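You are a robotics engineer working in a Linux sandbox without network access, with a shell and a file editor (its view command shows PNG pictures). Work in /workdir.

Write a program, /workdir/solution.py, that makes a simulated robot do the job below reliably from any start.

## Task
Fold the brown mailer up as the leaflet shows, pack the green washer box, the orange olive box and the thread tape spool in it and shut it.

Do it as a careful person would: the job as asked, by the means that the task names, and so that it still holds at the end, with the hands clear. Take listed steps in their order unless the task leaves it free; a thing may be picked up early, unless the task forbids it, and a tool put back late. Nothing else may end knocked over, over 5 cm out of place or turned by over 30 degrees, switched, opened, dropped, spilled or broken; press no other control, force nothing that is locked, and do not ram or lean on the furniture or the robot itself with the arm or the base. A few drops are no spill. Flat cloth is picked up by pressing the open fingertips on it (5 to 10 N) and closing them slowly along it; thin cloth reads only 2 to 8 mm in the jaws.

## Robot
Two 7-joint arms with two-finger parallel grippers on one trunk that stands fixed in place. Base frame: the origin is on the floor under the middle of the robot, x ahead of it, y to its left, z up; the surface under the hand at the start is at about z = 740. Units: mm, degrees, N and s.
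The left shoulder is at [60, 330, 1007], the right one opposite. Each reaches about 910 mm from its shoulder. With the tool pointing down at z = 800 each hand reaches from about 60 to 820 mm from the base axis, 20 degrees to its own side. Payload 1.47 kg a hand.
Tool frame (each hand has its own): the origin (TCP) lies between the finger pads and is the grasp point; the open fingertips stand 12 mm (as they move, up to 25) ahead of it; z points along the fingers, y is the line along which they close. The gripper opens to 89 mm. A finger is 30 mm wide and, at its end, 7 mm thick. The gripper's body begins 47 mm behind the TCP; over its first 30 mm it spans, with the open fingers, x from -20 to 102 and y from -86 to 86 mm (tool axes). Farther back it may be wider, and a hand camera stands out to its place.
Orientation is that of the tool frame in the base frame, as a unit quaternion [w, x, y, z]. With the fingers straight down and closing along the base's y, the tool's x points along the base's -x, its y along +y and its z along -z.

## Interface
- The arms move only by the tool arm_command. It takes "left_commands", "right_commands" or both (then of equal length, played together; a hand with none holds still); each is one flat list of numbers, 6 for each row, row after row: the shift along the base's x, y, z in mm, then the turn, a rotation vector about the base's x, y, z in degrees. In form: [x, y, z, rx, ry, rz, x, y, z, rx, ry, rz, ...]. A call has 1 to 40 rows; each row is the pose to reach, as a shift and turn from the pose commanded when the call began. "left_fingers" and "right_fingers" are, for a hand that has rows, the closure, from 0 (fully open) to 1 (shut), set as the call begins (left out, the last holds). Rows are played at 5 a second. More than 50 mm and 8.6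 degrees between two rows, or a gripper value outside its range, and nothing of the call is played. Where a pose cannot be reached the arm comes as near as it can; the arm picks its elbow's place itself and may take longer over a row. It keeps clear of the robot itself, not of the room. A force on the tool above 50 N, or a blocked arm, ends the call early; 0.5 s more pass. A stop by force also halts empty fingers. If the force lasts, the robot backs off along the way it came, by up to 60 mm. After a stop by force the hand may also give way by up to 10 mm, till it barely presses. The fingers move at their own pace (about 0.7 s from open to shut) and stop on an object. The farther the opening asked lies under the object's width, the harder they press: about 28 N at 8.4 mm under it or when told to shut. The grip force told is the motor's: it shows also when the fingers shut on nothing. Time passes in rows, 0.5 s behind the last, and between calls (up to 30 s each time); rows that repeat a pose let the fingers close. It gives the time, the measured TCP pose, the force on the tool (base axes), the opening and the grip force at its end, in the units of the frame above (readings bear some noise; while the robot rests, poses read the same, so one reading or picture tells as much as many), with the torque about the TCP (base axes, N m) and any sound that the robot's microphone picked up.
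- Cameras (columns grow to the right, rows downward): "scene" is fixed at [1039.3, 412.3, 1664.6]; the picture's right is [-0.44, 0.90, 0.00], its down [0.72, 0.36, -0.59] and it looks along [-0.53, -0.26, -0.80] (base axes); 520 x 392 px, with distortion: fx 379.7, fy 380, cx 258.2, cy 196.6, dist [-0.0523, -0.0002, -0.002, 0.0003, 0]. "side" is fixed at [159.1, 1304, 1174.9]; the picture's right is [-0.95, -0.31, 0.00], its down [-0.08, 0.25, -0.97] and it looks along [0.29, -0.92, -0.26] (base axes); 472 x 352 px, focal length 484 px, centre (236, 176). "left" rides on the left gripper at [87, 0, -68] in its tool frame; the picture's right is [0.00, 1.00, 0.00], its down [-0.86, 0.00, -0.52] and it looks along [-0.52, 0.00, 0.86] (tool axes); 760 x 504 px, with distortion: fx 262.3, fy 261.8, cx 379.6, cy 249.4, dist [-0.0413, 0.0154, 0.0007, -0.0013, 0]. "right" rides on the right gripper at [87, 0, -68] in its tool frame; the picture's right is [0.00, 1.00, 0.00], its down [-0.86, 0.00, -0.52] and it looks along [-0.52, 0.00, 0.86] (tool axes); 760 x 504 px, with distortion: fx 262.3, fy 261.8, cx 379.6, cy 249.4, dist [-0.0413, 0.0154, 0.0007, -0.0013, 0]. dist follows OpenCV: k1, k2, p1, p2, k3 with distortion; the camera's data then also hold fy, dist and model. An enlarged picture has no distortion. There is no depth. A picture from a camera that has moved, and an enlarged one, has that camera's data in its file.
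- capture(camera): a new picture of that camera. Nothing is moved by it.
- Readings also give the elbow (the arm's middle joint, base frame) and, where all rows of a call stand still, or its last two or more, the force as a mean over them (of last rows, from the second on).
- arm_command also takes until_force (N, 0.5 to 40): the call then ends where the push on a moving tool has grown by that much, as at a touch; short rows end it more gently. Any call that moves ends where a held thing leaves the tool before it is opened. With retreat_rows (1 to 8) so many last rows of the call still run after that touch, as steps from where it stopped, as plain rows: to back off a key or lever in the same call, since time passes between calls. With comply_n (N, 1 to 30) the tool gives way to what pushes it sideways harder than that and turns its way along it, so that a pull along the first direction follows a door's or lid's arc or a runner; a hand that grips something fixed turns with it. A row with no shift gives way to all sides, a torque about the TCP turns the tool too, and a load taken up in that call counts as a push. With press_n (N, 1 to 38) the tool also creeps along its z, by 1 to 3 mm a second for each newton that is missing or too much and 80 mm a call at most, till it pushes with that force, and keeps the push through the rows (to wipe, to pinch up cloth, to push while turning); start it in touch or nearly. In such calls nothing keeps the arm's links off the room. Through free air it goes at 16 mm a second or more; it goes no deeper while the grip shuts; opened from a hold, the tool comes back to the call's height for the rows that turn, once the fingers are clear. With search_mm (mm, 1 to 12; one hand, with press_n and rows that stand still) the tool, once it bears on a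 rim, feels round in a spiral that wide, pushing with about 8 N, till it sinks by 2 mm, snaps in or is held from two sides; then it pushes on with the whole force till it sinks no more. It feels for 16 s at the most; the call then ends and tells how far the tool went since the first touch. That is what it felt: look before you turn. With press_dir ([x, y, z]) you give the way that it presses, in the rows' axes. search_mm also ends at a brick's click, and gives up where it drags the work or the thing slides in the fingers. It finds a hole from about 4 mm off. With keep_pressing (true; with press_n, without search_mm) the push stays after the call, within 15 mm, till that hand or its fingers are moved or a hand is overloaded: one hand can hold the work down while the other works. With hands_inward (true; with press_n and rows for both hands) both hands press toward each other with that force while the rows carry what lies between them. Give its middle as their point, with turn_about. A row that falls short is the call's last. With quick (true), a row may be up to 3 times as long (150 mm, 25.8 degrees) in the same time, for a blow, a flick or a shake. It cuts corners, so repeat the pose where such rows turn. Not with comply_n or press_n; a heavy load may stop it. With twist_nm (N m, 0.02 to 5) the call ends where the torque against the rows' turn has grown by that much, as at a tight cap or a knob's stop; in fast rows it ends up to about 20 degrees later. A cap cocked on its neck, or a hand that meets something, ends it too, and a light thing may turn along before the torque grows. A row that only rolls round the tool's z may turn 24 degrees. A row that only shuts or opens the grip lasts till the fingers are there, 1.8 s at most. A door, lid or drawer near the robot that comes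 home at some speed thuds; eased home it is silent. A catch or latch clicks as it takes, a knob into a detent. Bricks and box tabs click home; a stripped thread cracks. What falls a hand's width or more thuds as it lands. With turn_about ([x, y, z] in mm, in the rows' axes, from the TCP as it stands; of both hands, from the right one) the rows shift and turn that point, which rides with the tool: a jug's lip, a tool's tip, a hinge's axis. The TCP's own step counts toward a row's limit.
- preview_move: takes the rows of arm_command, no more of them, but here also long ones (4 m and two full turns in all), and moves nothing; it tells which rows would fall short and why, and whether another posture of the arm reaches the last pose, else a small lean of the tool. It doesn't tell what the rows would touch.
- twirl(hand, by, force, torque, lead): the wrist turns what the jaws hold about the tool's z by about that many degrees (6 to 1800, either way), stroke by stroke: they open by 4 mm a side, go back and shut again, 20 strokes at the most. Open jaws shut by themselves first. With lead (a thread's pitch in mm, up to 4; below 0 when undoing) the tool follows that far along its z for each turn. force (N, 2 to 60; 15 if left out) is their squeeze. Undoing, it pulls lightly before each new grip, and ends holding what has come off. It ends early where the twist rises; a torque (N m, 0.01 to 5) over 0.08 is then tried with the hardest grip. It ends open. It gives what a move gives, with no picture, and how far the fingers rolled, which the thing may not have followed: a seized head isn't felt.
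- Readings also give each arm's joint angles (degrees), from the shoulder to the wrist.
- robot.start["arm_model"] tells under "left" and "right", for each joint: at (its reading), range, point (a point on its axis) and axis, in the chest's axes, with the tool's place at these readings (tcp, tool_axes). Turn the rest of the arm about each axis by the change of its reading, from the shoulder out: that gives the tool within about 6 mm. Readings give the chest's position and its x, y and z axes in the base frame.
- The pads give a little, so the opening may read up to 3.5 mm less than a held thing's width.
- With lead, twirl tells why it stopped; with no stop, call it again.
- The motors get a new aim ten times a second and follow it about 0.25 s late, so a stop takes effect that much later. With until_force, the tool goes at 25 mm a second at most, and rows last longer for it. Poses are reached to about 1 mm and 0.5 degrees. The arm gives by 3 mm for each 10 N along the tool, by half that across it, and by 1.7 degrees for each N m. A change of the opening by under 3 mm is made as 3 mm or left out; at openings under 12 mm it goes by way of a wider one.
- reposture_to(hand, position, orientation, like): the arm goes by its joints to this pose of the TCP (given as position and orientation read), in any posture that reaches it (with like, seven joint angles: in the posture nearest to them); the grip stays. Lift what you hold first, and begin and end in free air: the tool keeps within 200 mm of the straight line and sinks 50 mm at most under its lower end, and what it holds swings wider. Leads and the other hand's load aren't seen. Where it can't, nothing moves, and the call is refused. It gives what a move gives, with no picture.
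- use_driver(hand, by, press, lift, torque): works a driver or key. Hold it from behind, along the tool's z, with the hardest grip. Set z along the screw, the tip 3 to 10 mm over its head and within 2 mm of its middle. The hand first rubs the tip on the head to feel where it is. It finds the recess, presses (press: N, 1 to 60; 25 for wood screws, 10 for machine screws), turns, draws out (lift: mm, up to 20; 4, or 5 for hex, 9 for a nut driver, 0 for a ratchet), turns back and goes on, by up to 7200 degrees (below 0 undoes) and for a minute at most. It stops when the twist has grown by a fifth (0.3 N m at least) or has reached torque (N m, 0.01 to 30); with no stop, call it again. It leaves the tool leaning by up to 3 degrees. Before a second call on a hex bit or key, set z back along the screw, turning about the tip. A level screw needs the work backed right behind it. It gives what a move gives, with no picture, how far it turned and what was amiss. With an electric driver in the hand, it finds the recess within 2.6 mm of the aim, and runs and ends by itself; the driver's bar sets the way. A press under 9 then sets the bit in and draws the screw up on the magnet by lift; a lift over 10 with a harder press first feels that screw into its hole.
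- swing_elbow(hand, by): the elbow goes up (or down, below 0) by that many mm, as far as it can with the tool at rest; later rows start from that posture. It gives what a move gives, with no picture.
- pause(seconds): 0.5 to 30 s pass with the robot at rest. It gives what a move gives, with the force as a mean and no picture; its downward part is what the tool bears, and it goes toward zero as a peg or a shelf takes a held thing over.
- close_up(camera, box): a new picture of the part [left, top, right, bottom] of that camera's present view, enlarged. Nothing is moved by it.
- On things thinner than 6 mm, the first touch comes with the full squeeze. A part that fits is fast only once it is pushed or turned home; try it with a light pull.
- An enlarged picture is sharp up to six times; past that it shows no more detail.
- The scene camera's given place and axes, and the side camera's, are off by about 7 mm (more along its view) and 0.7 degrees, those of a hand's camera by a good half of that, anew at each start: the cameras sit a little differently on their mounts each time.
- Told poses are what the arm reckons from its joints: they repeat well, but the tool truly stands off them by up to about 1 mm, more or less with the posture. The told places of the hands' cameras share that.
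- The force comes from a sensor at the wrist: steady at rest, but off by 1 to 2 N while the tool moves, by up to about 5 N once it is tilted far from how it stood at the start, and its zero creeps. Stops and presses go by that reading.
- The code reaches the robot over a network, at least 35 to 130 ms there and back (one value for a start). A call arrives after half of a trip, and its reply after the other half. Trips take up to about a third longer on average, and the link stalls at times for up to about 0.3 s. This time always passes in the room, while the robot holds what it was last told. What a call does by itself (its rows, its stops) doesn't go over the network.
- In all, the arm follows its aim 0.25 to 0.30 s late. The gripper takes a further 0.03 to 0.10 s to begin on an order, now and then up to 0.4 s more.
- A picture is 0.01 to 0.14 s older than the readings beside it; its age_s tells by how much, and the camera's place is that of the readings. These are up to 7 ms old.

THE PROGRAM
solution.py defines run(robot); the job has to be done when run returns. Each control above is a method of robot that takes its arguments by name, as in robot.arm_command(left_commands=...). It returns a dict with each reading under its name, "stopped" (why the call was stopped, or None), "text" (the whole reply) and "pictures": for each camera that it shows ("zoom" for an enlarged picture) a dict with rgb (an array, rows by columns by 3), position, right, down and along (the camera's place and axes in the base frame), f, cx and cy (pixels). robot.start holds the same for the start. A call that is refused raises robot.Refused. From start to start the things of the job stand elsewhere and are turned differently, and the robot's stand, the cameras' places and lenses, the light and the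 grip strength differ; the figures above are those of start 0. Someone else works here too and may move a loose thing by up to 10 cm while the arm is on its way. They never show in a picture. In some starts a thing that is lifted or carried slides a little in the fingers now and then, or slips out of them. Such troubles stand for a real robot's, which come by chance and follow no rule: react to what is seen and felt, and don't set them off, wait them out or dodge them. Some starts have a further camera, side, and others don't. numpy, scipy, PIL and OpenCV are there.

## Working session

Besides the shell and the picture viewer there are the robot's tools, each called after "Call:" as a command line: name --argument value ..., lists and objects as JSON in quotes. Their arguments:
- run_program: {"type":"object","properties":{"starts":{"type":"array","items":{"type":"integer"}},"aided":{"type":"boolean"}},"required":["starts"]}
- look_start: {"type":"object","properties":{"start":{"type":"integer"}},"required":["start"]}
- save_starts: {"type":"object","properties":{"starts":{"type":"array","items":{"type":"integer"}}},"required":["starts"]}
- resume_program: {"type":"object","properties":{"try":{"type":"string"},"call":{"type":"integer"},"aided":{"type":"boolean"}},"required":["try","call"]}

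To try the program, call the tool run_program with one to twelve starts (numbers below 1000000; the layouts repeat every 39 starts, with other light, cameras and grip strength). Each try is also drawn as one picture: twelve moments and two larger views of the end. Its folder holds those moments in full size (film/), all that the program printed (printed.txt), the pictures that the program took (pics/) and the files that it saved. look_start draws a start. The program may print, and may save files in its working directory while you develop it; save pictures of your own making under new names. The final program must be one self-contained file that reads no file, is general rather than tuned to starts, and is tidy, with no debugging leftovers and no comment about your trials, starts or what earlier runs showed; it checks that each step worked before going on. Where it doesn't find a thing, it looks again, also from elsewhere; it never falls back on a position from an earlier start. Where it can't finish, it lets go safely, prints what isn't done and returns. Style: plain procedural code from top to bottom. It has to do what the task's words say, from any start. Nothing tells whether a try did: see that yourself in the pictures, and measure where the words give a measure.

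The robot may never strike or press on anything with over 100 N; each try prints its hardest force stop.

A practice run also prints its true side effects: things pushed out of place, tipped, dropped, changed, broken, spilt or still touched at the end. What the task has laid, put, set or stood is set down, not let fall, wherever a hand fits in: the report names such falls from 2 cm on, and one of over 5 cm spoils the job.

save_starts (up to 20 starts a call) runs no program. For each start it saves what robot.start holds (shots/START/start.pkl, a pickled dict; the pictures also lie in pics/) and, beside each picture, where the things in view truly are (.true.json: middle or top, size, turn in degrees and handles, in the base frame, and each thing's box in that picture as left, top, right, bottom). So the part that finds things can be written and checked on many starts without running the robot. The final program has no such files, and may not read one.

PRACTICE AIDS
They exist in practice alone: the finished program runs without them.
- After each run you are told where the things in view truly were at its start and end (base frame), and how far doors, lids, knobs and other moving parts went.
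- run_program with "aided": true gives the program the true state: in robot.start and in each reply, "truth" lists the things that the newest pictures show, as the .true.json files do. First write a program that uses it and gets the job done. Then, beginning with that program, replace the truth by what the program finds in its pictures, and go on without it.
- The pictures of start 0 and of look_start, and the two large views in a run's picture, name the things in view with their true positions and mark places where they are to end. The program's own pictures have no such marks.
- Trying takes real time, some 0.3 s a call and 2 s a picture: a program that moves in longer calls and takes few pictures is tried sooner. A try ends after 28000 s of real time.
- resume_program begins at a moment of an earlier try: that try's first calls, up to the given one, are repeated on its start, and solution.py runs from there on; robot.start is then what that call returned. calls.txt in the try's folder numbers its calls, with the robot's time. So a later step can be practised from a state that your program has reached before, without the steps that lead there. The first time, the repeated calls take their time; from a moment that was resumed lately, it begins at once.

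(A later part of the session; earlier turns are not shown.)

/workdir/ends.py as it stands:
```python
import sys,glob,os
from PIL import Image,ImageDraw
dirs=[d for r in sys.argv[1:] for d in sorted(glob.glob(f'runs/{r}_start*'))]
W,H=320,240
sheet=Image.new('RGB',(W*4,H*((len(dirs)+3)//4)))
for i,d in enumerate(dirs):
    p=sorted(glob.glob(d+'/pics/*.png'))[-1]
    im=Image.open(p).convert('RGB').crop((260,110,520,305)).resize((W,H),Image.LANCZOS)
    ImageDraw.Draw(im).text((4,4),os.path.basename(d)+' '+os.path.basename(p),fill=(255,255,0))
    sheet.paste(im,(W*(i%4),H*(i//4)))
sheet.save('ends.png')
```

Call:
run_program --starts '[132,133,134,135,136,137,138,104]'

```text
start 132: the program ran to its end; ended at 721 s after 373 calls; force stops 0; side effects: none; picture: runs/057_start132/film.png
truly, at the start (base frame, mm): brown mailer middle [592.0, -126.0, 741.0], turned -89.0 degrees; green washer box middle [612.0, 213.0, 748.0], turned -118.0 degrees; brown mailer inside top [596.0, -126.0, 743.0], turned -89.0 degrees; orange olive box middle [497.0, 248.0, 748.0], turned 104.0 degrees; thread tape spool middle [675.0, -478.0, 748.0], turned -50.0 degrees; brown mailer left front ear middle [500.0, -12.0, 741.0], turned to -0.0 degrees (shut 90.0, open 0.0); brown mailer left inner wall middle [588.0, 77.0, 741.0], turned to 0.0 degrees (shut 90.0, open 0.0); brown mailer right front ear middle [504.0, -242.0, 741.0], turned to -0.0 degrees (shut 90.0, open 0.0); brown mailer left wall top middle [589.0, 40.0, 741.0], turned to 0.0 degrees (shut 90.0, open 0.0); brown mailer front wall middle [501.0, -127.0, 741.0], turned to 0.0 degrees (shut 90.0, open 0.0); brown mailer left outer wall middle [590.0, 2.0, 741.0], turned to -0.0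 degrees (shut 90.0, open 0.0); brown mailer right outer wall middle [594.0, -254.0, 741.0], turned to -0.0 degrees (shut 90.0, open 0.0); brown mailer right wall top middle [595.0, -292.0, 741.0], turned to 0.0 degrees (shut 90.0, open 0.0); brown mailer right inner wall middle [595.0, -329.0, 741.0], turned to 0.0 degrees (shut 90.0, open 0.0); brown mailer left back ear middle [679.0, -9.0, 741.0], turned to 0.0 degrees (shut 90.0, open 0.0); brown mailer right back ear middle [683.0, -239.0, 741.0], turned to 0.0 degrees (shut 90.0, open 0.0)
truly, at the end (base frame, mm): brown mailer middle [487.0, -43.0, 741.0], turned -98.0 degrees; green washer box middle [515.0, -58.0, 751.0], turned 85.0 degrees; brown mailer inside top [491.0, -44.0, 743.0], turned -98.0 degrees; orange olive box middle [479.0, 4.0, 751.0], turned -7.0 degrees; thread tape spool middle [468.0, -63.0, 751.0], turned 45.0 degrees; brown mailer left wall top middle [500.0, 46.0, 811.0], turned to 89.3 degrees (shut 90.0, open 0.0); brown mailer left outer wall middle [501.0, 50.0, 776.0], turned to 89.6 degrees (shut 90.0, open 0.0); brown mailer left lid wing middle [500.0, 37.0, 783.0], turned to 91.3 degrees (shut 90.0, open 0.0); brown mailer left front ear middle [469.0, 51.0, 775.0], turned to 89.5 degrees (shut 90.0, open 0.0); brown mailer left inner wall middle [500.0, 42.0, 777.0], turned to 90.1 degrees (shut 90.0, open 0.0); brown mailer right wall top middle [474.0, -132.0, 811.0], turned to 88.8 degrees (shut 90.0, open 0.0); brown mailer left back ear middle [531.0, 42.0, 774.0], turned to 89.5 degrees (shut 90.0, open 0.0); brown mailer right lid wing middle [477.0, -124.0, 783.0], turned to 91.6 degrees (shut 90.0, open 0.0); brown mailer right outer wall middle [474.0, -136.0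, 776.0], turned to 89.6 degrees (shut 90.0, open 0.0); brown mailer right front ear middle [443.0, -128.0, 775.0], turned to 89.5 degrees (shut 90.0, open 0.0); brown mailer right inner wall middle [475.0, -129.0, 777.0], turned to 90.6 degrees (shut 90.0, open 0.0)
truly, parts that move: brown mailer left front ear turns from 90 (shut) to 0 (open) degrees: -0 at the start, -1.4 to 157.7 on the way, 89.5 at the end; brown mailer left inner wall turns from 90 (shut) to 0 (open) degrees: 0 at the start, 0 to 106.4 on the way, 90.1 at the end; brown mailer right front ear turns from 90 (shut) to 0 (open) degrees: -0 at the start, -1.4 to 157.8 on the way, 89.5 at the end; brown mailer left wall top turns from 90 (shut) to 0 (open) degrees: 0 at the start, 0 to 99.4 on the way, 89.3 at the end; brown mailer front wall turns from 90 (shut) to 0 (open) degrees: 0 at the start, -0.7 to 136.3 on the way, 89.3 at the end; brown mailer left outer wall turns from 90 (shut) to 0 (open) degrees: -0 at the start, -0 to 90.4 on the way, 89.6 at the end; brown mailer right outer wall turns from 90 (shut) to 0 (open) degrees: -0 at the start, -0 to 90.4 on the way, 89.6 at the end; brown mailer right wall top turns from 90 (shut) to 0 (open) degrees: 0 at the start, 0 to 99.3 on the way, 88.8 at the end
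The mailer is folded, packed and shut.

start 133: the program ran to its end; ended at 637 s after 321 calls; force stops 0; side effects: none; picture: runs/057_start133/film.png
truly, at the start (base frame, mm): brown mailer middle [484.0, 11.0, 741.0], turned -81.0 degrees; green washer box middle [501.0, 378.0, 748.0], turned 117.0 degrees; brown mailer inside top [488.0, 11.0, 743.0], turned -81.0 degrees; orange olive box middle [654.0, 259.0, 748.0], turned 175.0 degrees; thread tape spool middle [534.0, -312.0, 748.0], turned 70.0 degrees; brown mailer right front ear middle [414.0, -118.0, 741.0], turned to -0.0 degrees (shut 90.0, open 0.0); brown mailer right outer wall middle [505.0, -116.0, 741.0], turned to -0.0 degrees (shut 90.0, open 0.0); brown mailer right wall top middle [511.0, -153.0, 741.0], turned to 0.0 degrees (shut 90.0, open 0.0); brown mailer right inner wall middle [517.0, -190.0, 741.0], turned to 0.0 degrees (shut 90.0, open 0.0); brown mailer front wall middle [394.0, -4.0, 741.0], turned to 0.0 degrees (shut 90.0, open 0.0); brown mailer right back ear middle [591.0, -88.0, 741.0], turned to 0.0 degrees (shut 90.0, open 0.0); brown mailer back wall middle [574.0, 26.0, 741.0], turned to -0.0 degrees (shut 90.0, open 0.0); brown mailer left inner wall middle [450.0, 211.0, 741.0], turned to 0.0 degrees (shut 90.0, open 0.0); brown mailer left front ear middle [376.0, 110.0, 741.0], turned to -0.0 degrees (shut 90.0, open 0.0); brown mailer right lid wing middle [679.0, -66.0, 741.0], turned to 0.0 degrees (shut 90.0, open 0.0); brown mailer left wall top middle [457.0, 174.0, 741.0], turned to 0.0 degrees (shut 90.0, open 0.0)
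truly, at the end (base frame, mm): brown mailer middle [414.0, 0.0, 741.0], turned -90.0 degrees; green washer box middle [448.0, -9.0, 751.0], turned -90.0 degrees; brown mailer inside top [418.0, 0.0, 743.0], turned -90.0 degrees; orange olive box middle [400.0, 47.0, 751.0], turned 1.0 degrees; thread tape spool middle [397.0, -21.0, 751.0], turned 158.0 degrees; brown mailer left wall top middle [413.0, 90.0, 811.0], turned to 86.8 degrees (shut 90.0, open 0.0); brown mailer left outer wall middle [413.0, 93.0, 776.0], turned to 89.6 degrees (shut 90.0, open 0.0); brown mailer left lid wing middle [415.0, 82.0, 783.0], turned to 89.2 degrees (shut 90.0, open 0.0); brown mailer left front ear middle [382.0, 90.0, 775.0], turned to 89.5 degrees (shut 90.0, open 0.0); brown mailer left inner wall middle [413.0, 86.0, 777.0], turned to 92.6 degrees (shut 90.0, open 0.0); brown mailer right wall top middle [414.0, -90.0, 811.0], turned to 88.9 degrees (shut 90.0, open 0.0); brown mailer left back ear middle [444.0, 90.0, 774.0], turned to 89.5 degrees (shut 90.0, open 0.0); brown mailer right lid wing middle [415.0, -82.0, 783.0], turned to 90.9 degrees (shut 90.0, open 0.0); brown mailer right outer wall middle [414.0, -94.0, 776.0], turned to 89.6 degrees (shut 90.0, open 0.0); brown mailer right inner wall middle [414.0, -86.0, 777.0], turned to 90.5 degrees (shut 90.0, open 0.0); brown mailer right front ear middle [382.0, -90.0, 775.0], turned to 89.5 degrees (shut 90.0, open 0.0)
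truly, parts that move: brown mailer right front ear turns from 90 (shut) to 0 (open) degrees: -0 at the start, -1.5 to 158.4 on the way, 89.5 at the end; brown mailer right outer wall turns from 90 (shut) to 0 (open) degrees: -0 at the start, -0.2 to 90.4 on the way, 89.6 at the end; brown mailer right wall top turns from 90 (shut) to 0 (open) degrees: 0 at the start, 0 to 99.5 on the way, 88.9 at the end; brown mailer right inner wall turns from 90 (shut) to 0 (open) degrees: 0 at the start, 0 to 108.7 on the way, 90.5 at the end; brown mailer front wall turns from 90 (shut) to 0 (open) degrees: 0 at the start, -0.2 to 136.3 on the way, 89.2 at the end; brown mailer right back ear turns from 90 (shut) to 0 (open) degrees: 0 at the start, -1.2 to 148.1 on the way, 89.5 at the end; brown mailer back wall turns from 90 (shut) to 0 (open) degrees: -0 at the start, -0 to 116.5 on the way, 91.1 at the end; brown mailer left inner wall turns from 90 (shut) to 0 (open) degrees: 0 at the start, 0 to 108.7 on the way, 92.6 at the end
The mailer is folded, packed and shut.

start 134: the program ran to its end; ended at 699 s after 350 calls; force stops 0; side effects: none; picture: runs/057_start134/film.png
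truly, at the start (base frame, mm): brown mailer middle [560.0, 77.0, 741.0], turned -94.0 degrees; green washer box middle [483.0, 517.0, 748.0], turned -149.0 degrees; brown mailer inside top [564.0, 77.0, 743.0], turned -94.0 degrees; orange olive box middle [706.0, 261.0, 748.0], turned 99.0 degrees; thread tape spool middle [602.0, -230.0, 748.0], turned -15.0 degrees; brown mailer left inner wall middle [576.0, 280.0, 741.0], turned to 0.0 degrees (shut 90.0, open 0.0); brown mailer right front ear middle [462.0, -31.0, 741.0], turned to -0.0 degrees (shut 90.0, open 0.0); brown mailer right inner wall middle [544.0, -125.0, 741.0], turned to 0.0 degrees (shut 90.0, open 0.0); brown mailer right wall top middle [547.0, -88.0, 741.0], turned to 0.0 degrees (shut 90.0, open 0.0); brown mailer left wall top middle [573.0, 242.0, 741.0], turned to 0.0 degrees (shut 90.0, open 0.0); brown mailer right outer wall middle [550.0, -51.0, 741.0], turned to -0.0 degrees (shut 90.0, open 0.0); brown mailer left front ear middle [479.0, 199.0, 741.0], turned to -0.0 degrees (shut 90.0, open 0.0); brown mailer left outer wall middle [570.0, 205.0, 741.0], turned to -0.0 degrees (shut 90.0, open 0.0); brown mailer front wall middle [470.0, 84.0, 741.0], turned to 0.0 degrees (shut 90.0, open 0.0); brown mailer right back ear middle [640.0, -45.0, 741.0], turned to 0.0 degrees (shut 90.0, open 0.0); brown mailer left back ear middle [658.0, 185.0, 741.0], turned to 0.0 degrees (shut 90.0, open 0.0)
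truly, at the end (base frame, mm): brown mailer middle [435.0, -15.0, 741.0], turned -92.0 degrees; green washer box middle [469.0, -28.0, 751.0], turned 88.0 degrees; brown mailer inside top [439.0, -15.0, 743.0], turned -92.0 degrees; orange olive box middle [426.0, 30.0, 751.0], turned -1.0 degrees; thread tape spool middle [420.0, -36.0, 751.0], turned 70.0 degrees; brown mailer left wall top middle [438.0, 75.0, 811.0], turned to 90.3 degrees (shut 90.0, open 0.0); brown mailer left outer wall middle [438.0, 79.0, 776.0], turned to 89.6 degrees (shut 90.0, open 0.0); brown mailer left lid wing middle [438.0, 67.0, 783.0], turned to 89.2 degrees (shut 90.0, open 0.0); brown mailer right wall top middle [433.0, -105.0, 811.0], turned to 89.2 degrees (shut 90.0, open 0.0); brown mailer left inner wall middle [437.0, 71.0, 777.0], turned to 89.2 degrees (shut 90.0, open 0.0); brown mailer left front ear middle [406.0, 76.0, 775.0], turned to 89.5 degrees (shut 90.0, open 0.0); brown mailer left back ear middle [468.0, 74.0, 774.0], turned to 89.5 degrees (shut 90.0, open 0.0); brown mailer right lid wing middle [434.0, -97.0, 783.0], turned to 90.2 degrees (shut 90.0, open 0.0); brown mailer right outer wall middle [432.0, -108.0, 776.0], turned to 89.6 degrees (shut 90.0, open 0.0); brown mailer right front ear middle [401.0, -104.0, 775.0], turned to 89.5 degrees (shut 90.0, open 0.0); brown mailer right inner wall middle [433.0, -101.0, 777.0], turned to 90.2 degrees (shut 90.0, open 0.0)
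truly, parts that move: brown mailer left inner wall turns from 90 (shut) to 0 (open) degrees: 0 at the start, 0 to 108.2 on the way, 89.2 at the end; brown mailer right front ear turns from 90 (shut) to 0 (open) degrees: -0 at the start, -1.3 to 156.5 on the way, 89.5 at the end; brown mailer right inner wall turns from 90 (shut) to 0 (open) degrees: 0 at the start, 0 to 107.3 on the way, 90.2 at the end; brown mailer right wall top turns from 90 (shut) to 0 (open) degrees: 0 at the start, 0 to 99.4 on the way, 89.2 at the end; brown mailer left wall top turns from 90 (shut) to 0 (open) degrees: 0 at the start, 0 to 99.4 on the way, 90.3 at the end; brown mailer right outer wall turns from 90 (shut) to 0 (open) degrees: -0 at the start, -0 to 90.4 on the way, 89.6 at the end; brown mailer left front ear turns from 90 (shut) to 0 (open) degrees: -0 at the start, -1.3 to 158.2 on the way, 89.5 at the end; brown mailer left outer wall turns from 90 (shut) to 0 (open) degrees: -0 at the start, -0 to 90.4 on the way, 89.6 at the end
The mailer is folded, packed and shut.

start 135: the program ran to its end; ended at 667 s after 349 calls; force stops 0; side effects: none; picture: runs/057_start135/film.png
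truly, at the start (base frame, mm): brown mailer middle [501.0, 13.0, 741.0], turned -100.0 degrees; green washer box middle [463.0, 330.0, 748.0], turned -95.0 degrees; brown mailer inside top [505.0, 12.0, 743.0], turned -100.0 degrees; orange olive box middle [660.0, 240.0, 748.0], turned 58.0 degrees; thread tape spool middle [541.0, -308.0, 748.0], turned 62.0 degrees; brown mailer right outer wall middle [478.0, -113.0, 741.0], turned to -0.0 degrees (shut 90.0, open 0.0); brown mailer right wall top middle [471.0, -150.0, 741.0], turned to 0.0 degrees (shut 90.0, open 0.0); brown mailer right front ear middle [392.0, -85.0, 741.0], turned to -0.0 degrees (shut 90.0, open 0.0); brown mailer right inner wall middle [465.0, -187.0, 741.0], turned to 0.0 degrees (shut 90.0, open 0.0); brown mailer right back ear middle [569.0, -116.0, 741.0], turned to 0.0 degrees (shut 90.0, open 0.0); brown mailer front wall middle [411.0, 29.0, 741.0], turned to 0.0 degrees (shut 90.0, open 0.0); brown mailer back wall middle [590.0, -3.0, 741.0], turned to -0.0 degrees (shut 90.0, open 0.0); brown mailer left front ear middle [433.0, 142.0, 741.0], turned to -0.0 degrees (shut 90.0, open 0.0); brown mailer left inner wall middle [536.0, 213.0, 741.0], turned to 0.0 degrees (shut 90.0, open 0.0); brown mailer left wall top middle [530.0, 176.0, 741.0], turned to 0.0 degrees (shut 90.0, open 0.0); brown mailer left outer wall middle [523.0, 139.0, 741.0], turned to -0.0 degrees (shut 90.0, open 0.0)
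truly, at the end (base frame, mm): brown mailer middle [433.0, -16.0, 741.0], turned -95.0 degrees; green washer box middle [465.0, -29.0, 751.0], turned 84.0 degrees; brown mailer inside top [437.0, -16.0, 743.0], turned -95.0 degrees; orange olive box middle [424.0, 34.0, 751.0], turned -5.0 degrees; thread tape spool middle [416.0, -36.0, 751.0], turned 144.0 degrees; brown mailer left wall top middle [442.0, 74.0, 811.0], turned to 88.6 degrees (shut 90.0, open 0.0); brown mailer left outer wall middle [442.0, 77.0, 776.0], turned to 89.6 degrees (shut 90.0, open 0.0); brown mailer right wall top middle [424.0, -105.0, 811.0], turned to 88.1 degrees (shut 90.0, open 0.0); brown mailer left lid wing middle [442.0, 66.0, 784.0], turned to 89.3 degrees (shut 90.0, open 0.0); brown mailer left front ear middle [410.0, 77.0, 775.0], turned to 89.5 degrees (shut 90.0, open 0.0); brown mailer left inner wall middle [441.0, 70.0, 777.0], turned to 90.8 degrees (shut 90.0, open 0.0); brown mailer left back ear middle [472.0, 71.0, 774.0], turned to 89.5 degrees (shut 90.0, open 0.0); brown mailer right lid wing middle [426.0, -98.0, 784.0], turned to 89.4 degrees (shut 90.0, open 0.0); brown mailer right outer wall middle [424.0, -109.0, 776.0], turned to 89.6 degrees (shut 90.0, open 0.0); brown mailer right inner wall middle [425.0, -102.0, 777.0], turned to 91.3 degrees (shut 90.0, open 0.0); brown mailer right front ear middle [393.0, -102.0, 775.0], turned to 89.5 degrees (shut 90.0, open 0.0)
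truly, parts that move: brown mailer right outer wall turns from 90 (shut) to 0 (open) degrees: -0 at the start, -0.2 to 90.4 on the way, 89.6 at the end; brown mailer right wall top turns from 90 (shut) to 0 (open) degrees: 0 at the start, 0 to 99.4 on the way, 88.1 at the end; brown mailer right front ear turns from 90 (shut) to 0 (open) degrees: -0 at the start, -1.4 to 157.7 on the way, 89.5 at the end; brown mailer right inner wall turns from 90 (shut) to 0 (open) degrees: 0 at the start, 0 to 109.8 on the way, 91.3 at the end; brown mailer right back ear turns from 90 (shut) to 0 (open) degrees: 0 at the start, -1.2 to 144.7 on the way, 89.5 at the end; brown mailer front wall turns from 90 (shut) to 0 (open) degrees: 0 at the start, 0 to 135.9 on the way, 89.2 at the end; brown mailer back wall turns from 90 (shut) to 0 (open) degrees: -0 at the start, -0 to 116.3 on the way, 90.9 at the end; brown mailer left front ear turns from 90 (shut) to 0 (open) degrees: -0 at the start, -1.4 to 157.3 on the way, 89.5 at the end
The mailer is folded, packed and shut.

start 136: the program ran to its end; ended at 684 s after 336 calls; force stops 0; side effects: none; picture: runs/057_start136/film.png
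truly, at the start (base frame, mm): brown mailer middle [487.0, 201.0, 741.0], turned -100.0 degrees; green washer box middle [473.0, 513.0, 748.0], turned -25.0 degrees; brown mailer inside top [490.0, 200.0, 743.0], turned -100.0 degrees; orange olive box middle [601.0, 513.0, 748.0], turned 83.0 degrees; thread tape spool middle [579.0, -74.0, 748.0], turned 162.0 degrees; brown mailer right outer wall middle [465.0, 74.0, 741.0], turned to -0.0 degrees (shut 90.0, open 0.0); brown mailer right wall top middle [459.0, 37.0, 741.0], turned to 0.0 degrees (shut 90.0, open 0.0); brown mailer right inner wall middle [453.0, 0.0, 741.0], turned to 0.0 degrees (shut 90.0, open 0.0); brown mailer right front ear middle [379.0, 102.0, 741.0], turned to -0.0 degrees (shut 90.0, open 0.0); brown mailer right back ear middle [556.0, 72.0, 741.0], turned to 0.0 degrees (shut 90.0, open 0.0); brown mailer front wall middle [397.0, 216.0, 741.0], turned to 0.0 degrees (shut 90.0, open 0.0); brown mailer back wall middle [576.0, 185.0, 741.0], turned to -0.0 degrees (shut 90.0, open 0.0); brown mailer left inner wall middle [520.0, 401.0, 741.0], turned to 0.0 degrees (shut 90.0, open 0.0); brown mailer right lid wing middle [646.0, 64.0, 741.0], turned to 0.0 degrees (shut 90.0, open 0.0); brown mailer left front ear middle [417.0, 329.0, 741.0], turned to -0.0 degrees (shut 90.0, open 0.0); brown mailer left wall top middle [514.0, 364.0, 741.0], turned to 0.0 degrees (shut 90.0, open 0.0)
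truly, at the end (base frame, mm): brown mailer middle [436.0, -13.0, 741.0], turned -93.0 degrees; green washer box middle [465.0, -27.0, 751.0], turned -92.0 degrees; brown mailer inside top [440.0, -13.0, 743.0], turned -93.0 degrees; orange olive box middle [425.0, 31.0, 751.0], turned -2.0 degrees; thread tape spool middle [418.0, -37.0, 751.0], turned -114.0 degrees; brown mailer left wall top middle [440.0, 77.0, 811.0], turned to 89.8 degrees (shut 90.0, open 0.0); brown mailer left outer wall middle [441.0, 80.0, 776.0], turned to 89.6 degrees (shut 90.0, open 0.0); brown mailer left lid wing middle [441.0, 68.0, 783.0], turned to 90.6 degrees (shut 90.0, open 0.0); brown mailer left front ear middle [409.0, 78.0, 775.0], turned to 89.5 degrees (shut 90.0, open 0.0); brown mailer left inner wall middle [440.0, 73.0, 777.0], turned to 89.6 degrees (shut 90.0, open 0.0); brown mailer right wall top middle [431.0, -103.0, 811.0], turned to 88.8 degrees (shut 90.0, open 0.0); brown mailer left back ear middle [471.0, 75.0, 774.0], turned to 89.5 degrees (shut 90.0, open 0.0); brown mailer right outer wall middle [431.0, -107.0, 776.0], turned to 89.6 degrees (shut 90.0, open 0.0); brown mailer right lid wing middle [433.0, -95.0, 783.0], turned to 90.7 degrees (shut 90.0, open 0.0); brown mailer right front ear middle [399.0, -102.0, 775.0], turned to 89.5 degrees (shut 90.0, open 0.0); brown mailer right inner wall middle [431.0, -100.0, 777.0], turned to 90.6 degrees (shut 90.0, open 0.0)
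truly, parts that move: brown mailer right outer wall turns from 90 (shut) to 0 (open) degrees: -0 at the start, -0.2 to 90.4 on the way, 89.6 at the end; brown mailer right wall top turns from 90 (shut) to 0 (open) degrees: 0 at the start, 0 to 99.4 on the way, 88.8 at the end; brown mailer right inner wall turns from 90 (shut) to 0 (open) degrees: 0 at the start, 0 to 110 on the way, 90.6 at the end; brown mailer right front ear turns from 90 (shut) to 0 (open) degrees: -0 at the start, -1.6 to 156.5 on the way, 89.5 at the end; brown mailer right back ear turns from 90 (shut) to 0 (open) degrees: 0 at the start, -1.1 to 145.6 on the way, 89.5 at the end; brown mailer front wall turns from 90 (shut) to 0 (open) degrees: 0 at the start, 0 to 136.3 on the way, 89.3 at the end; brown mailer back wall turns from 90 (shut) to 0 (open) degrees: -0 at the start, -0 to 116.6 on the way, 91.1 at the end; brown mailer left inner wall turns from 90 (shut) to 0 (open) degrees: 0 at the start, 0 to 105.3 on the way, 89.6 at the end
The mailer is folded, packed and shut.

start 137: the program ran to its end; ended at 717 s after 379 calls; force stops 0; side effects: none; picture: runs/057_start137/film.png
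truly, at the start (base frame, mm): brown mailer middle [497.0, -89.0, 741.0], turned -114.0 degrees; green washer box middle [398.0, 117.0, 748.0], turned 96.0 degrees; brown mailer inside top [501.0, -90.0, 743.0], turned -114.0 degrees; orange olive box middle [623.0, 243.0, 748.0], turned -37.0 degrees; thread tape spool middle [436.0, -473.0, 748.0], turned -175.0 degrees; brown mailer right inner wall middle [416.0, -275.0, 741.0], turned to 0.0 degrees (shut 90.0, open 0.0); brown mailer right wall top middle [431.0, -241.0, 741.0], turned to 0.0 degrees (shut 90.0, open 0.0); brown mailer right outer wall middle [446.0, -206.0, 741.0], turned to -0.0 degrees (shut 90.0, open 0.0); brown mailer right back ear middle [533.0, -230.0, 741.0], turned to 0.0 degrees (shut 90.0, open 0.0); brown mailer left front ear middle [461.0, 53.0, 741.0], turned to -0.0 degrees (shut 90.0, open 0.0); brown mailer right front ear middle [369.0, -158.0, 741.0], turned to -0.0 degrees (shut 90.0, open 0.0); brown mailer right lid wing middle [619.0, -259.0, 741.0], turned to 0.0 degrees (shut 90.0, open 0.0); brown mailer left inner wall middle [578.0, 98.0, 741.0], turned to 0.0 degrees (shut 90.0, open 0.0); brown mailer left wall top middle [563.0, 64.0, 741.0], turned to 0.0 degrees (shut 90.0, open 0.0); brown mailer left outer wall middle [548.0, 29.0, 741.0], turned to -0.0 degrees (shut 90.0, open 0.0); brown mailer front wall middle [414.0, -52.0, 741.0], turned to 0.0 degrees (shut 90.0, open 0.0)
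truly, at the end (base frame, mm): brown mailer middle [413.0, 0.0, 741.0], turned -90.0 degrees; green washer box middle [442.0, -13.0, 751.0], turned -89.0 degrees; brown mailer inside top [417.0, 0.0, 743.0], turned -90.0 degrees; orange olive box middle [401.0, 44.0, 751.0], turned -179.0 degrees; thread tape spool middle [397.0, -23.0, 751.0], turned -65.0 degrees; brown mailer left wall top middle [413.0, 90.0, 811.0], turned to 89.0 degrees (shut 90.0, open 0.0); brown mailer left outer wall middle [413.0, 93.0, 776.0], turned to 89.6 degrees (shut 90.0, open 0.0); brown mailer left lid wing middle [414.0, 82.0, 784.0], turned to 89.9 degrees (shut 90.0, open 0.0); brown mailer left front ear middle [381.0, 90.0, 775.0], turned to 89.5 degrees (shut 90.0, open 0.0); brown mailer left inner wall middle [413.0, 86.0, 777.0], turned to 90.4 degrees (shut 90.0, open 0.0); brown mailer left back ear middle [444.0, 90.0, 774.0], turned to 89.5 degrees (shut 90.0, open 0.0); brown mailer right wall top middle [413.0, -90.0, 811.0], turned to 89.4 degrees (shut 90.0, open 0.0); brown mailer right lid wing middle [414.0, -82.0, 784.0], turned to 90.8 degrees (shut 90.0, open 0.0); brown mailer right outer wall middle [413.0, -94.0, 776.0], turned to 89.6 degrees (shut 90.0, open 0.0); brown mailer right front ear middle [381.0, -90.0, 775.0], turned to 89.5 degrees (shut 90.0, open 0.0); brown mailer right inner wall middle [413.0, -87.0, 777.0], turned to 90.0 degrees (shut 90.0, open 0.0)
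truly, parts that move: brown mailer right inner wall turns from 90 (shut) to 0 (open) degrees: 0 at the start, 0 to 109.3 on the way, 90 at the end; brown mailer right wall top turns from 90 (shut) to 0 (open) degrees: 0 at the start, 0 to 99.4 on the way, 89.4 at the end; brown mailer right outer wall turns from 90 (shut) to 0 (open) degrees: -0 at the start, -0.2 to 90.4 on the way, 89.6 at the end; brown mailer right back ear turns from 90 (shut) to 0 (open) degrees: 0 at the start, -1.1 to 145.8 on the way, 89.5 at the end; brown mailer left front ear turns from 90 (shut) to 0 (open) degrees: -0 at the start, -1.3 to 153.2 on the way, 89.5 at the end; brown mailer right front ear turns from 90 (shut) to 0 (open) degrees: -0 at the start, -1.3 to 155.1 on the way, 89.5 at the end; brown mailer right lid wing turns from 90 (shut) to 0 (open) degrees: 0 at the start, -0.3 to 165.8 on the way, 90.8 at the end; brown mailer left inner wall turns from 90 (shut) to 0 (open) degrees: 0 at the start, 0 to 109.3 on the way, 90.4 at the end
The mailer is folded, packed and shut.

start 138: the program ran to its end; ended at 747 s after 373 calls; force stops 0; side effects: none; picture: runs/057_start138/film.png
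truly, at the start (base frame, mm): brown mailer middle [667.0, 11.0, 741.0], turned 123.0 degrees; green washer box middle [680.0, 238.0, 748.0], turned -161.0 degrees; brown mailer inside top [663.0, 9.0, 743.0], turned 123.0 degrees; orange olive box middle [548.0, 353.0, 748.0], turned 167.0 degrees; thread tape spool middle [725.0, -322.0, 748.0], turned -111.0 degrees; brown mailer right inner wall middle [557.0, 182.0, 741.0], turned to 0.0 degrees (shut 90.0, open 0.0); brown mailer tuck flap middle [443.0, -133.0, 741.0], turned to -0.0 degrees (shut 90.0, open 0.0); brown mailer right wall top middle [577.0, 151.0, 741.0], turned to 0.0 degrees (shut 90.0, open 0.0); brown mailer lid middle [515.0, -86.0, 741.0], turned to -0.0 degrees (shut 90.0, open 0.0); brown mailer right outer wall middle [598.0, 119.0, 741.0], turned to -0.0 degrees (shut 90.0, open 0.0); brown mailer left lid wing middle [573.0, -177.0, 741.0], turned to 0.0 degrees (shut 90.0, open 0.0); brown mailer right back ear middle [529.0, 59.0, 741.0], turned to 0.0 degrees (shut 90.0, open 0.0); brown mailer right lid wing middle [457.0, 4.0, 741.0], turned to 0.0 degrees (shut 90.0, open 0.0); brown mailer right front ear middle [680.0, 156.0, 741.0], turned to -0.0 degrees (shut 90.0, open 0.0); brown mailer back wall middle [590.0, -38.0, 741.0], turned to -0.0 degrees (shut 90.0, open 0.0); brown mailer left back ear middle [653.0, -134.0, 741.0], turned to 0.0 degrees (shut 90.0, open 0.0)
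truly, at the end (base frame, mm): brown mailer middle [436.0, -14.0, 741.0], turned -93.0 degrees; green washer box middle [464.0, -27.0, 751.0], turned 89.0 degrees; brown mailer inside top [440.0, -14.0, 743.0], turned -93.0 degrees; orange olive box middle [425.0, 30.0, 751.0], turned -2.0 degrees; thread tape spool middle [418.0, -36.0, 751.0], turned -6.0 degrees; brown mailer left wall top middle [440.0, 76.0, 811.0], turned to 88.8 degrees (shut 90.0, open 0.0); brown mailer left outer wall middle [440.0, 80.0, 776.0], turned to 89.6 degrees (shut 90.0, open 0.0); brown mailer left lid wing middle [441.0, 68.0, 784.0], turned to 91.0 degrees (shut 90.0, open 0.0); brown mailer left front ear middle [408.0, 78.0, 775.0], turned to 89.5 degrees (shut 90.0, open 0.0); brown mailer left inner wall middle [440.0, 72.0, 777.0], turned to 90.6 degrees (shut 90.0, open 0.0); brown mailer left back ear middle [471.0, 75.0, 774.0], turned to 89.5 degrees (shut 90.0, open 0.0); brown mailer right wall top middle [431.0, -104.0, 811.0], turned to 88.6 degrees (shut 90.0, open 0.0); brown mailer right lid wing middle [433.0, -96.0, 784.0], turned to 90.4 degrees (shut 90.0, open 0.0); brown mailer right outer wall middle [431.0, -107.0, 776.0], turned to 89.6 degrees (shut 90.0, open 0.0); brown mailer right front ear middle [400.0, -102.0, 775.0], turned to 89.5 degrees (shut 90.0, open 0.0); brown mailer right inner wall middle [431.0, -100.0, 777.0], turned to 90.8 degrees (shut 90.0, open 0.0)
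truly, parts that move: brown mailer right inner wall turns from 90 (shut) to 0 (open) degrees: 0 at the start, 0 to 109.2 on the way, 90.8 at the end; brown mailer tuck flap turns from 90 (shut) to 0 (open) degrees: -0 at the start, -0.8 to 110.2 on the way, 89.4 at the end; brown mailer right wall top turns from 90 (shut) to 0 (open) degrees: 0 at the start, 0 to 99.3 on the way, 88.6 at the end; brown mailer lid turns from 90 (shut) to 0 (open) degrees: -0 at the start, -16.7 to 90.2 on the way, 90.2 at the end; brown mailer right outer wall turns from 90 (shut) to 0 (open) degrees: -0 at the start, -0.1 to 90.4 on the way, 89.6 at the end; brown mailer left lid wing turns from 90 (shut) to 0 (open) degrees: 0 at the start, -0.3 to 168.5 on the way, 91 at the end; brown mailer right back ear turns from 90 (shut) to 0 (open) degrees: 0 at the start, -1.2 to 144.4 on the way, 89.5 at the end; brown mailer right lid wing turns from 90 (shut) to 0 (open) degrees: 0 at the start, -0.2 to 165.7 on the way, 90.4 at the end
The mailer is folded, packed and shut.

start 104: the program ran to its end; ended at 672 s after 335 calls; force stops 0; side effects: none; picture: runs/057_start104/film.png
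truly, at the start (base frame, mm): brown mailer middle [441.0, 74.0, 741.0], turned -111.0 degrees; green washer box middle [415.0, 334.0, 748.0], turned 44.0 degrees; brown mailer inside top [445.0, 72.0, 743.0], turned -111.0 degrees; orange olive box middle [616.0, 352.0, 748.0], turned 157.0 degrees; thread tape spool middle [512.0, -305.0, 748.0], turned -139.0 degrees; brown mailer left inner wall middle [515.0, 263.0, 741.0], turned to 0.0 degrees (shut 90.0, open 0.0); brown mailer left wall top middle [502.0, 228.0, 741.0], turned to 0.0 degrees (shut 90.0, open 0.0); brown mailer left front ear middle [400.0, 213.0, 741.0], turned to -0.0 degrees (shut 90.0, open 0.0); brown mailer left outer wall middle [488.0, 193.0, 741.0], turned to -0.0 degrees (shut 90.0, open 0.0); brown mailer left back ear middle [567.0, 148.0, 741.0], turned to 0.0 degrees (shut 90.0, open 0.0); brown mailer right inner wall middle [368.0, -116.0, 741.0], turned to 0.0 degrees (shut 90.0, open 0.0); brown mailer right wall top middle [381.0, -81.0, 741.0], turned to 0.0 degrees (shut 90.0, open 0.0); brown mailer right outer wall middle [395.0, -46.0, 741.0], turned to -0.0 degrees (shut 90.0, open 0.0); brown mailer front wall middle [357.0, 107.0, 741.0], turned to 0.0 degrees (shut 90.0, open 0.0); brown mailer right back ear middle [483.0, -66.0, 741.0], turned to 0.0 degrees (shut 90.0, open 0.0); brown mailer right front ear middle [316.0, -1.0, 741.0], turned to -0.0 degrees (shut 90.0, open 0.0)
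truly, at the end (base frame, mm): brown mailer middle [416.0, 0.0, 741.0], turned -90.0 degrees; green washer box middle [450.0, -12.0, 751.0], turned -89.0 degrees; brown mailer inside top [420.0, 0.0, 743.0], turned -90.0 degrees; orange olive box middle [401.0, 44.0, 751.0], turned 1.0 degrees; thread tape spool middle [400.0, -23.0, 751.0], turned -52.0 degrees; brown mailer left wall top middle [415.0, 90.0, 811.0], turned to 90.1 degrees (shut 90.0, open 0.0); brown mailer left outer wall middle [415.0, 93.0, 776.0], turned to 89.6 degrees (shut 90.0, open 0.0); brown mailer left lid wing middle [416.0, 82.0, 784.0], turned to 89.2 degrees (shut 90.0, open 0.0); brown mailer left front ear middle [384.0, 90.0, 775.0], turned to 89.5 degrees (shut 90.0, open 0.0); brown mailer left inner wall middle [415.0, 86.0, 777.0], turned to 89.3 degrees (shut 90.0, open 0.0); brown mailer right wall top middle [416.0, -91.0, 811.0], turned to 89.7 degrees (shut 90.0, open 0.0); brown mailer left back ear middle [446.0, 90.0, 774.0], turned to 89.5 degrees (shut 90.0, open 0.0); brown mailer right lid wing middle [417.0, -82.0, 784.0], turned to 90.5 degrees (shut 90.0, open 0.0); brown mailer right outer wall middle [416.0, -94.0, 776.0], turned to 89.6 degrees (shut 90.0, open 0.0); brown mailer right front ear middle [384.0, -91.0, 775.0], turned to 89.5 degrees (shut 90.0, open 0.0); brown mailer right inner wall middle [416.0, -87.0, 777.0], turned to 89.7 degrees (shut 90.0, open 0.0)
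truly, parts that move: brown mailer left inner wall turns from 90 (shut) to 0 (open) degrees: 0 at the start, 0 to 107.3 on the way, 89.3 at the end; brown mailer left wall top turns from 90 (shut) to 0 (open) degrees: 0 at the start, 0 to 99.5 on the way, 90.1 at the end; brown mailer left front ear turns from 90 (shut) to 0 (open) degrees: -0 at the start, -1.9 to 157.5 on the way, 89.5 at the end; brown mailer left outer wall turns from 90 (shut) to 0 (open) degrees: -0 at the start, -0 to 90.4 on the way, 89.6 at the end; brown mailer left back ear turns from 90 (shut) to 0 (open) degrees: 0 at the start, -5 to 145.5 on the way, 89.5 at the end; brown mailer right inner wall turns from 90 (shut) to 0 (open) degrees: 0 at the start, 0 to 108.7 on the way, 89.7 at the end; brown mailer right wall top turns from 90 (shut) to 0 (open) degrees: 0 at the start, 0 to 99.5 on the way, 89.7 at the end; brown mailer right outer wall turns from 90 (shut) to 0 (open) degrees: -0 at the start, -0.3 to 90.4 on the way, 89.6 at the end
The mailer is folded, packed and shut.
```

```bash
cd /workdir && python3 ends.py 057
```

```text
(no output)
```

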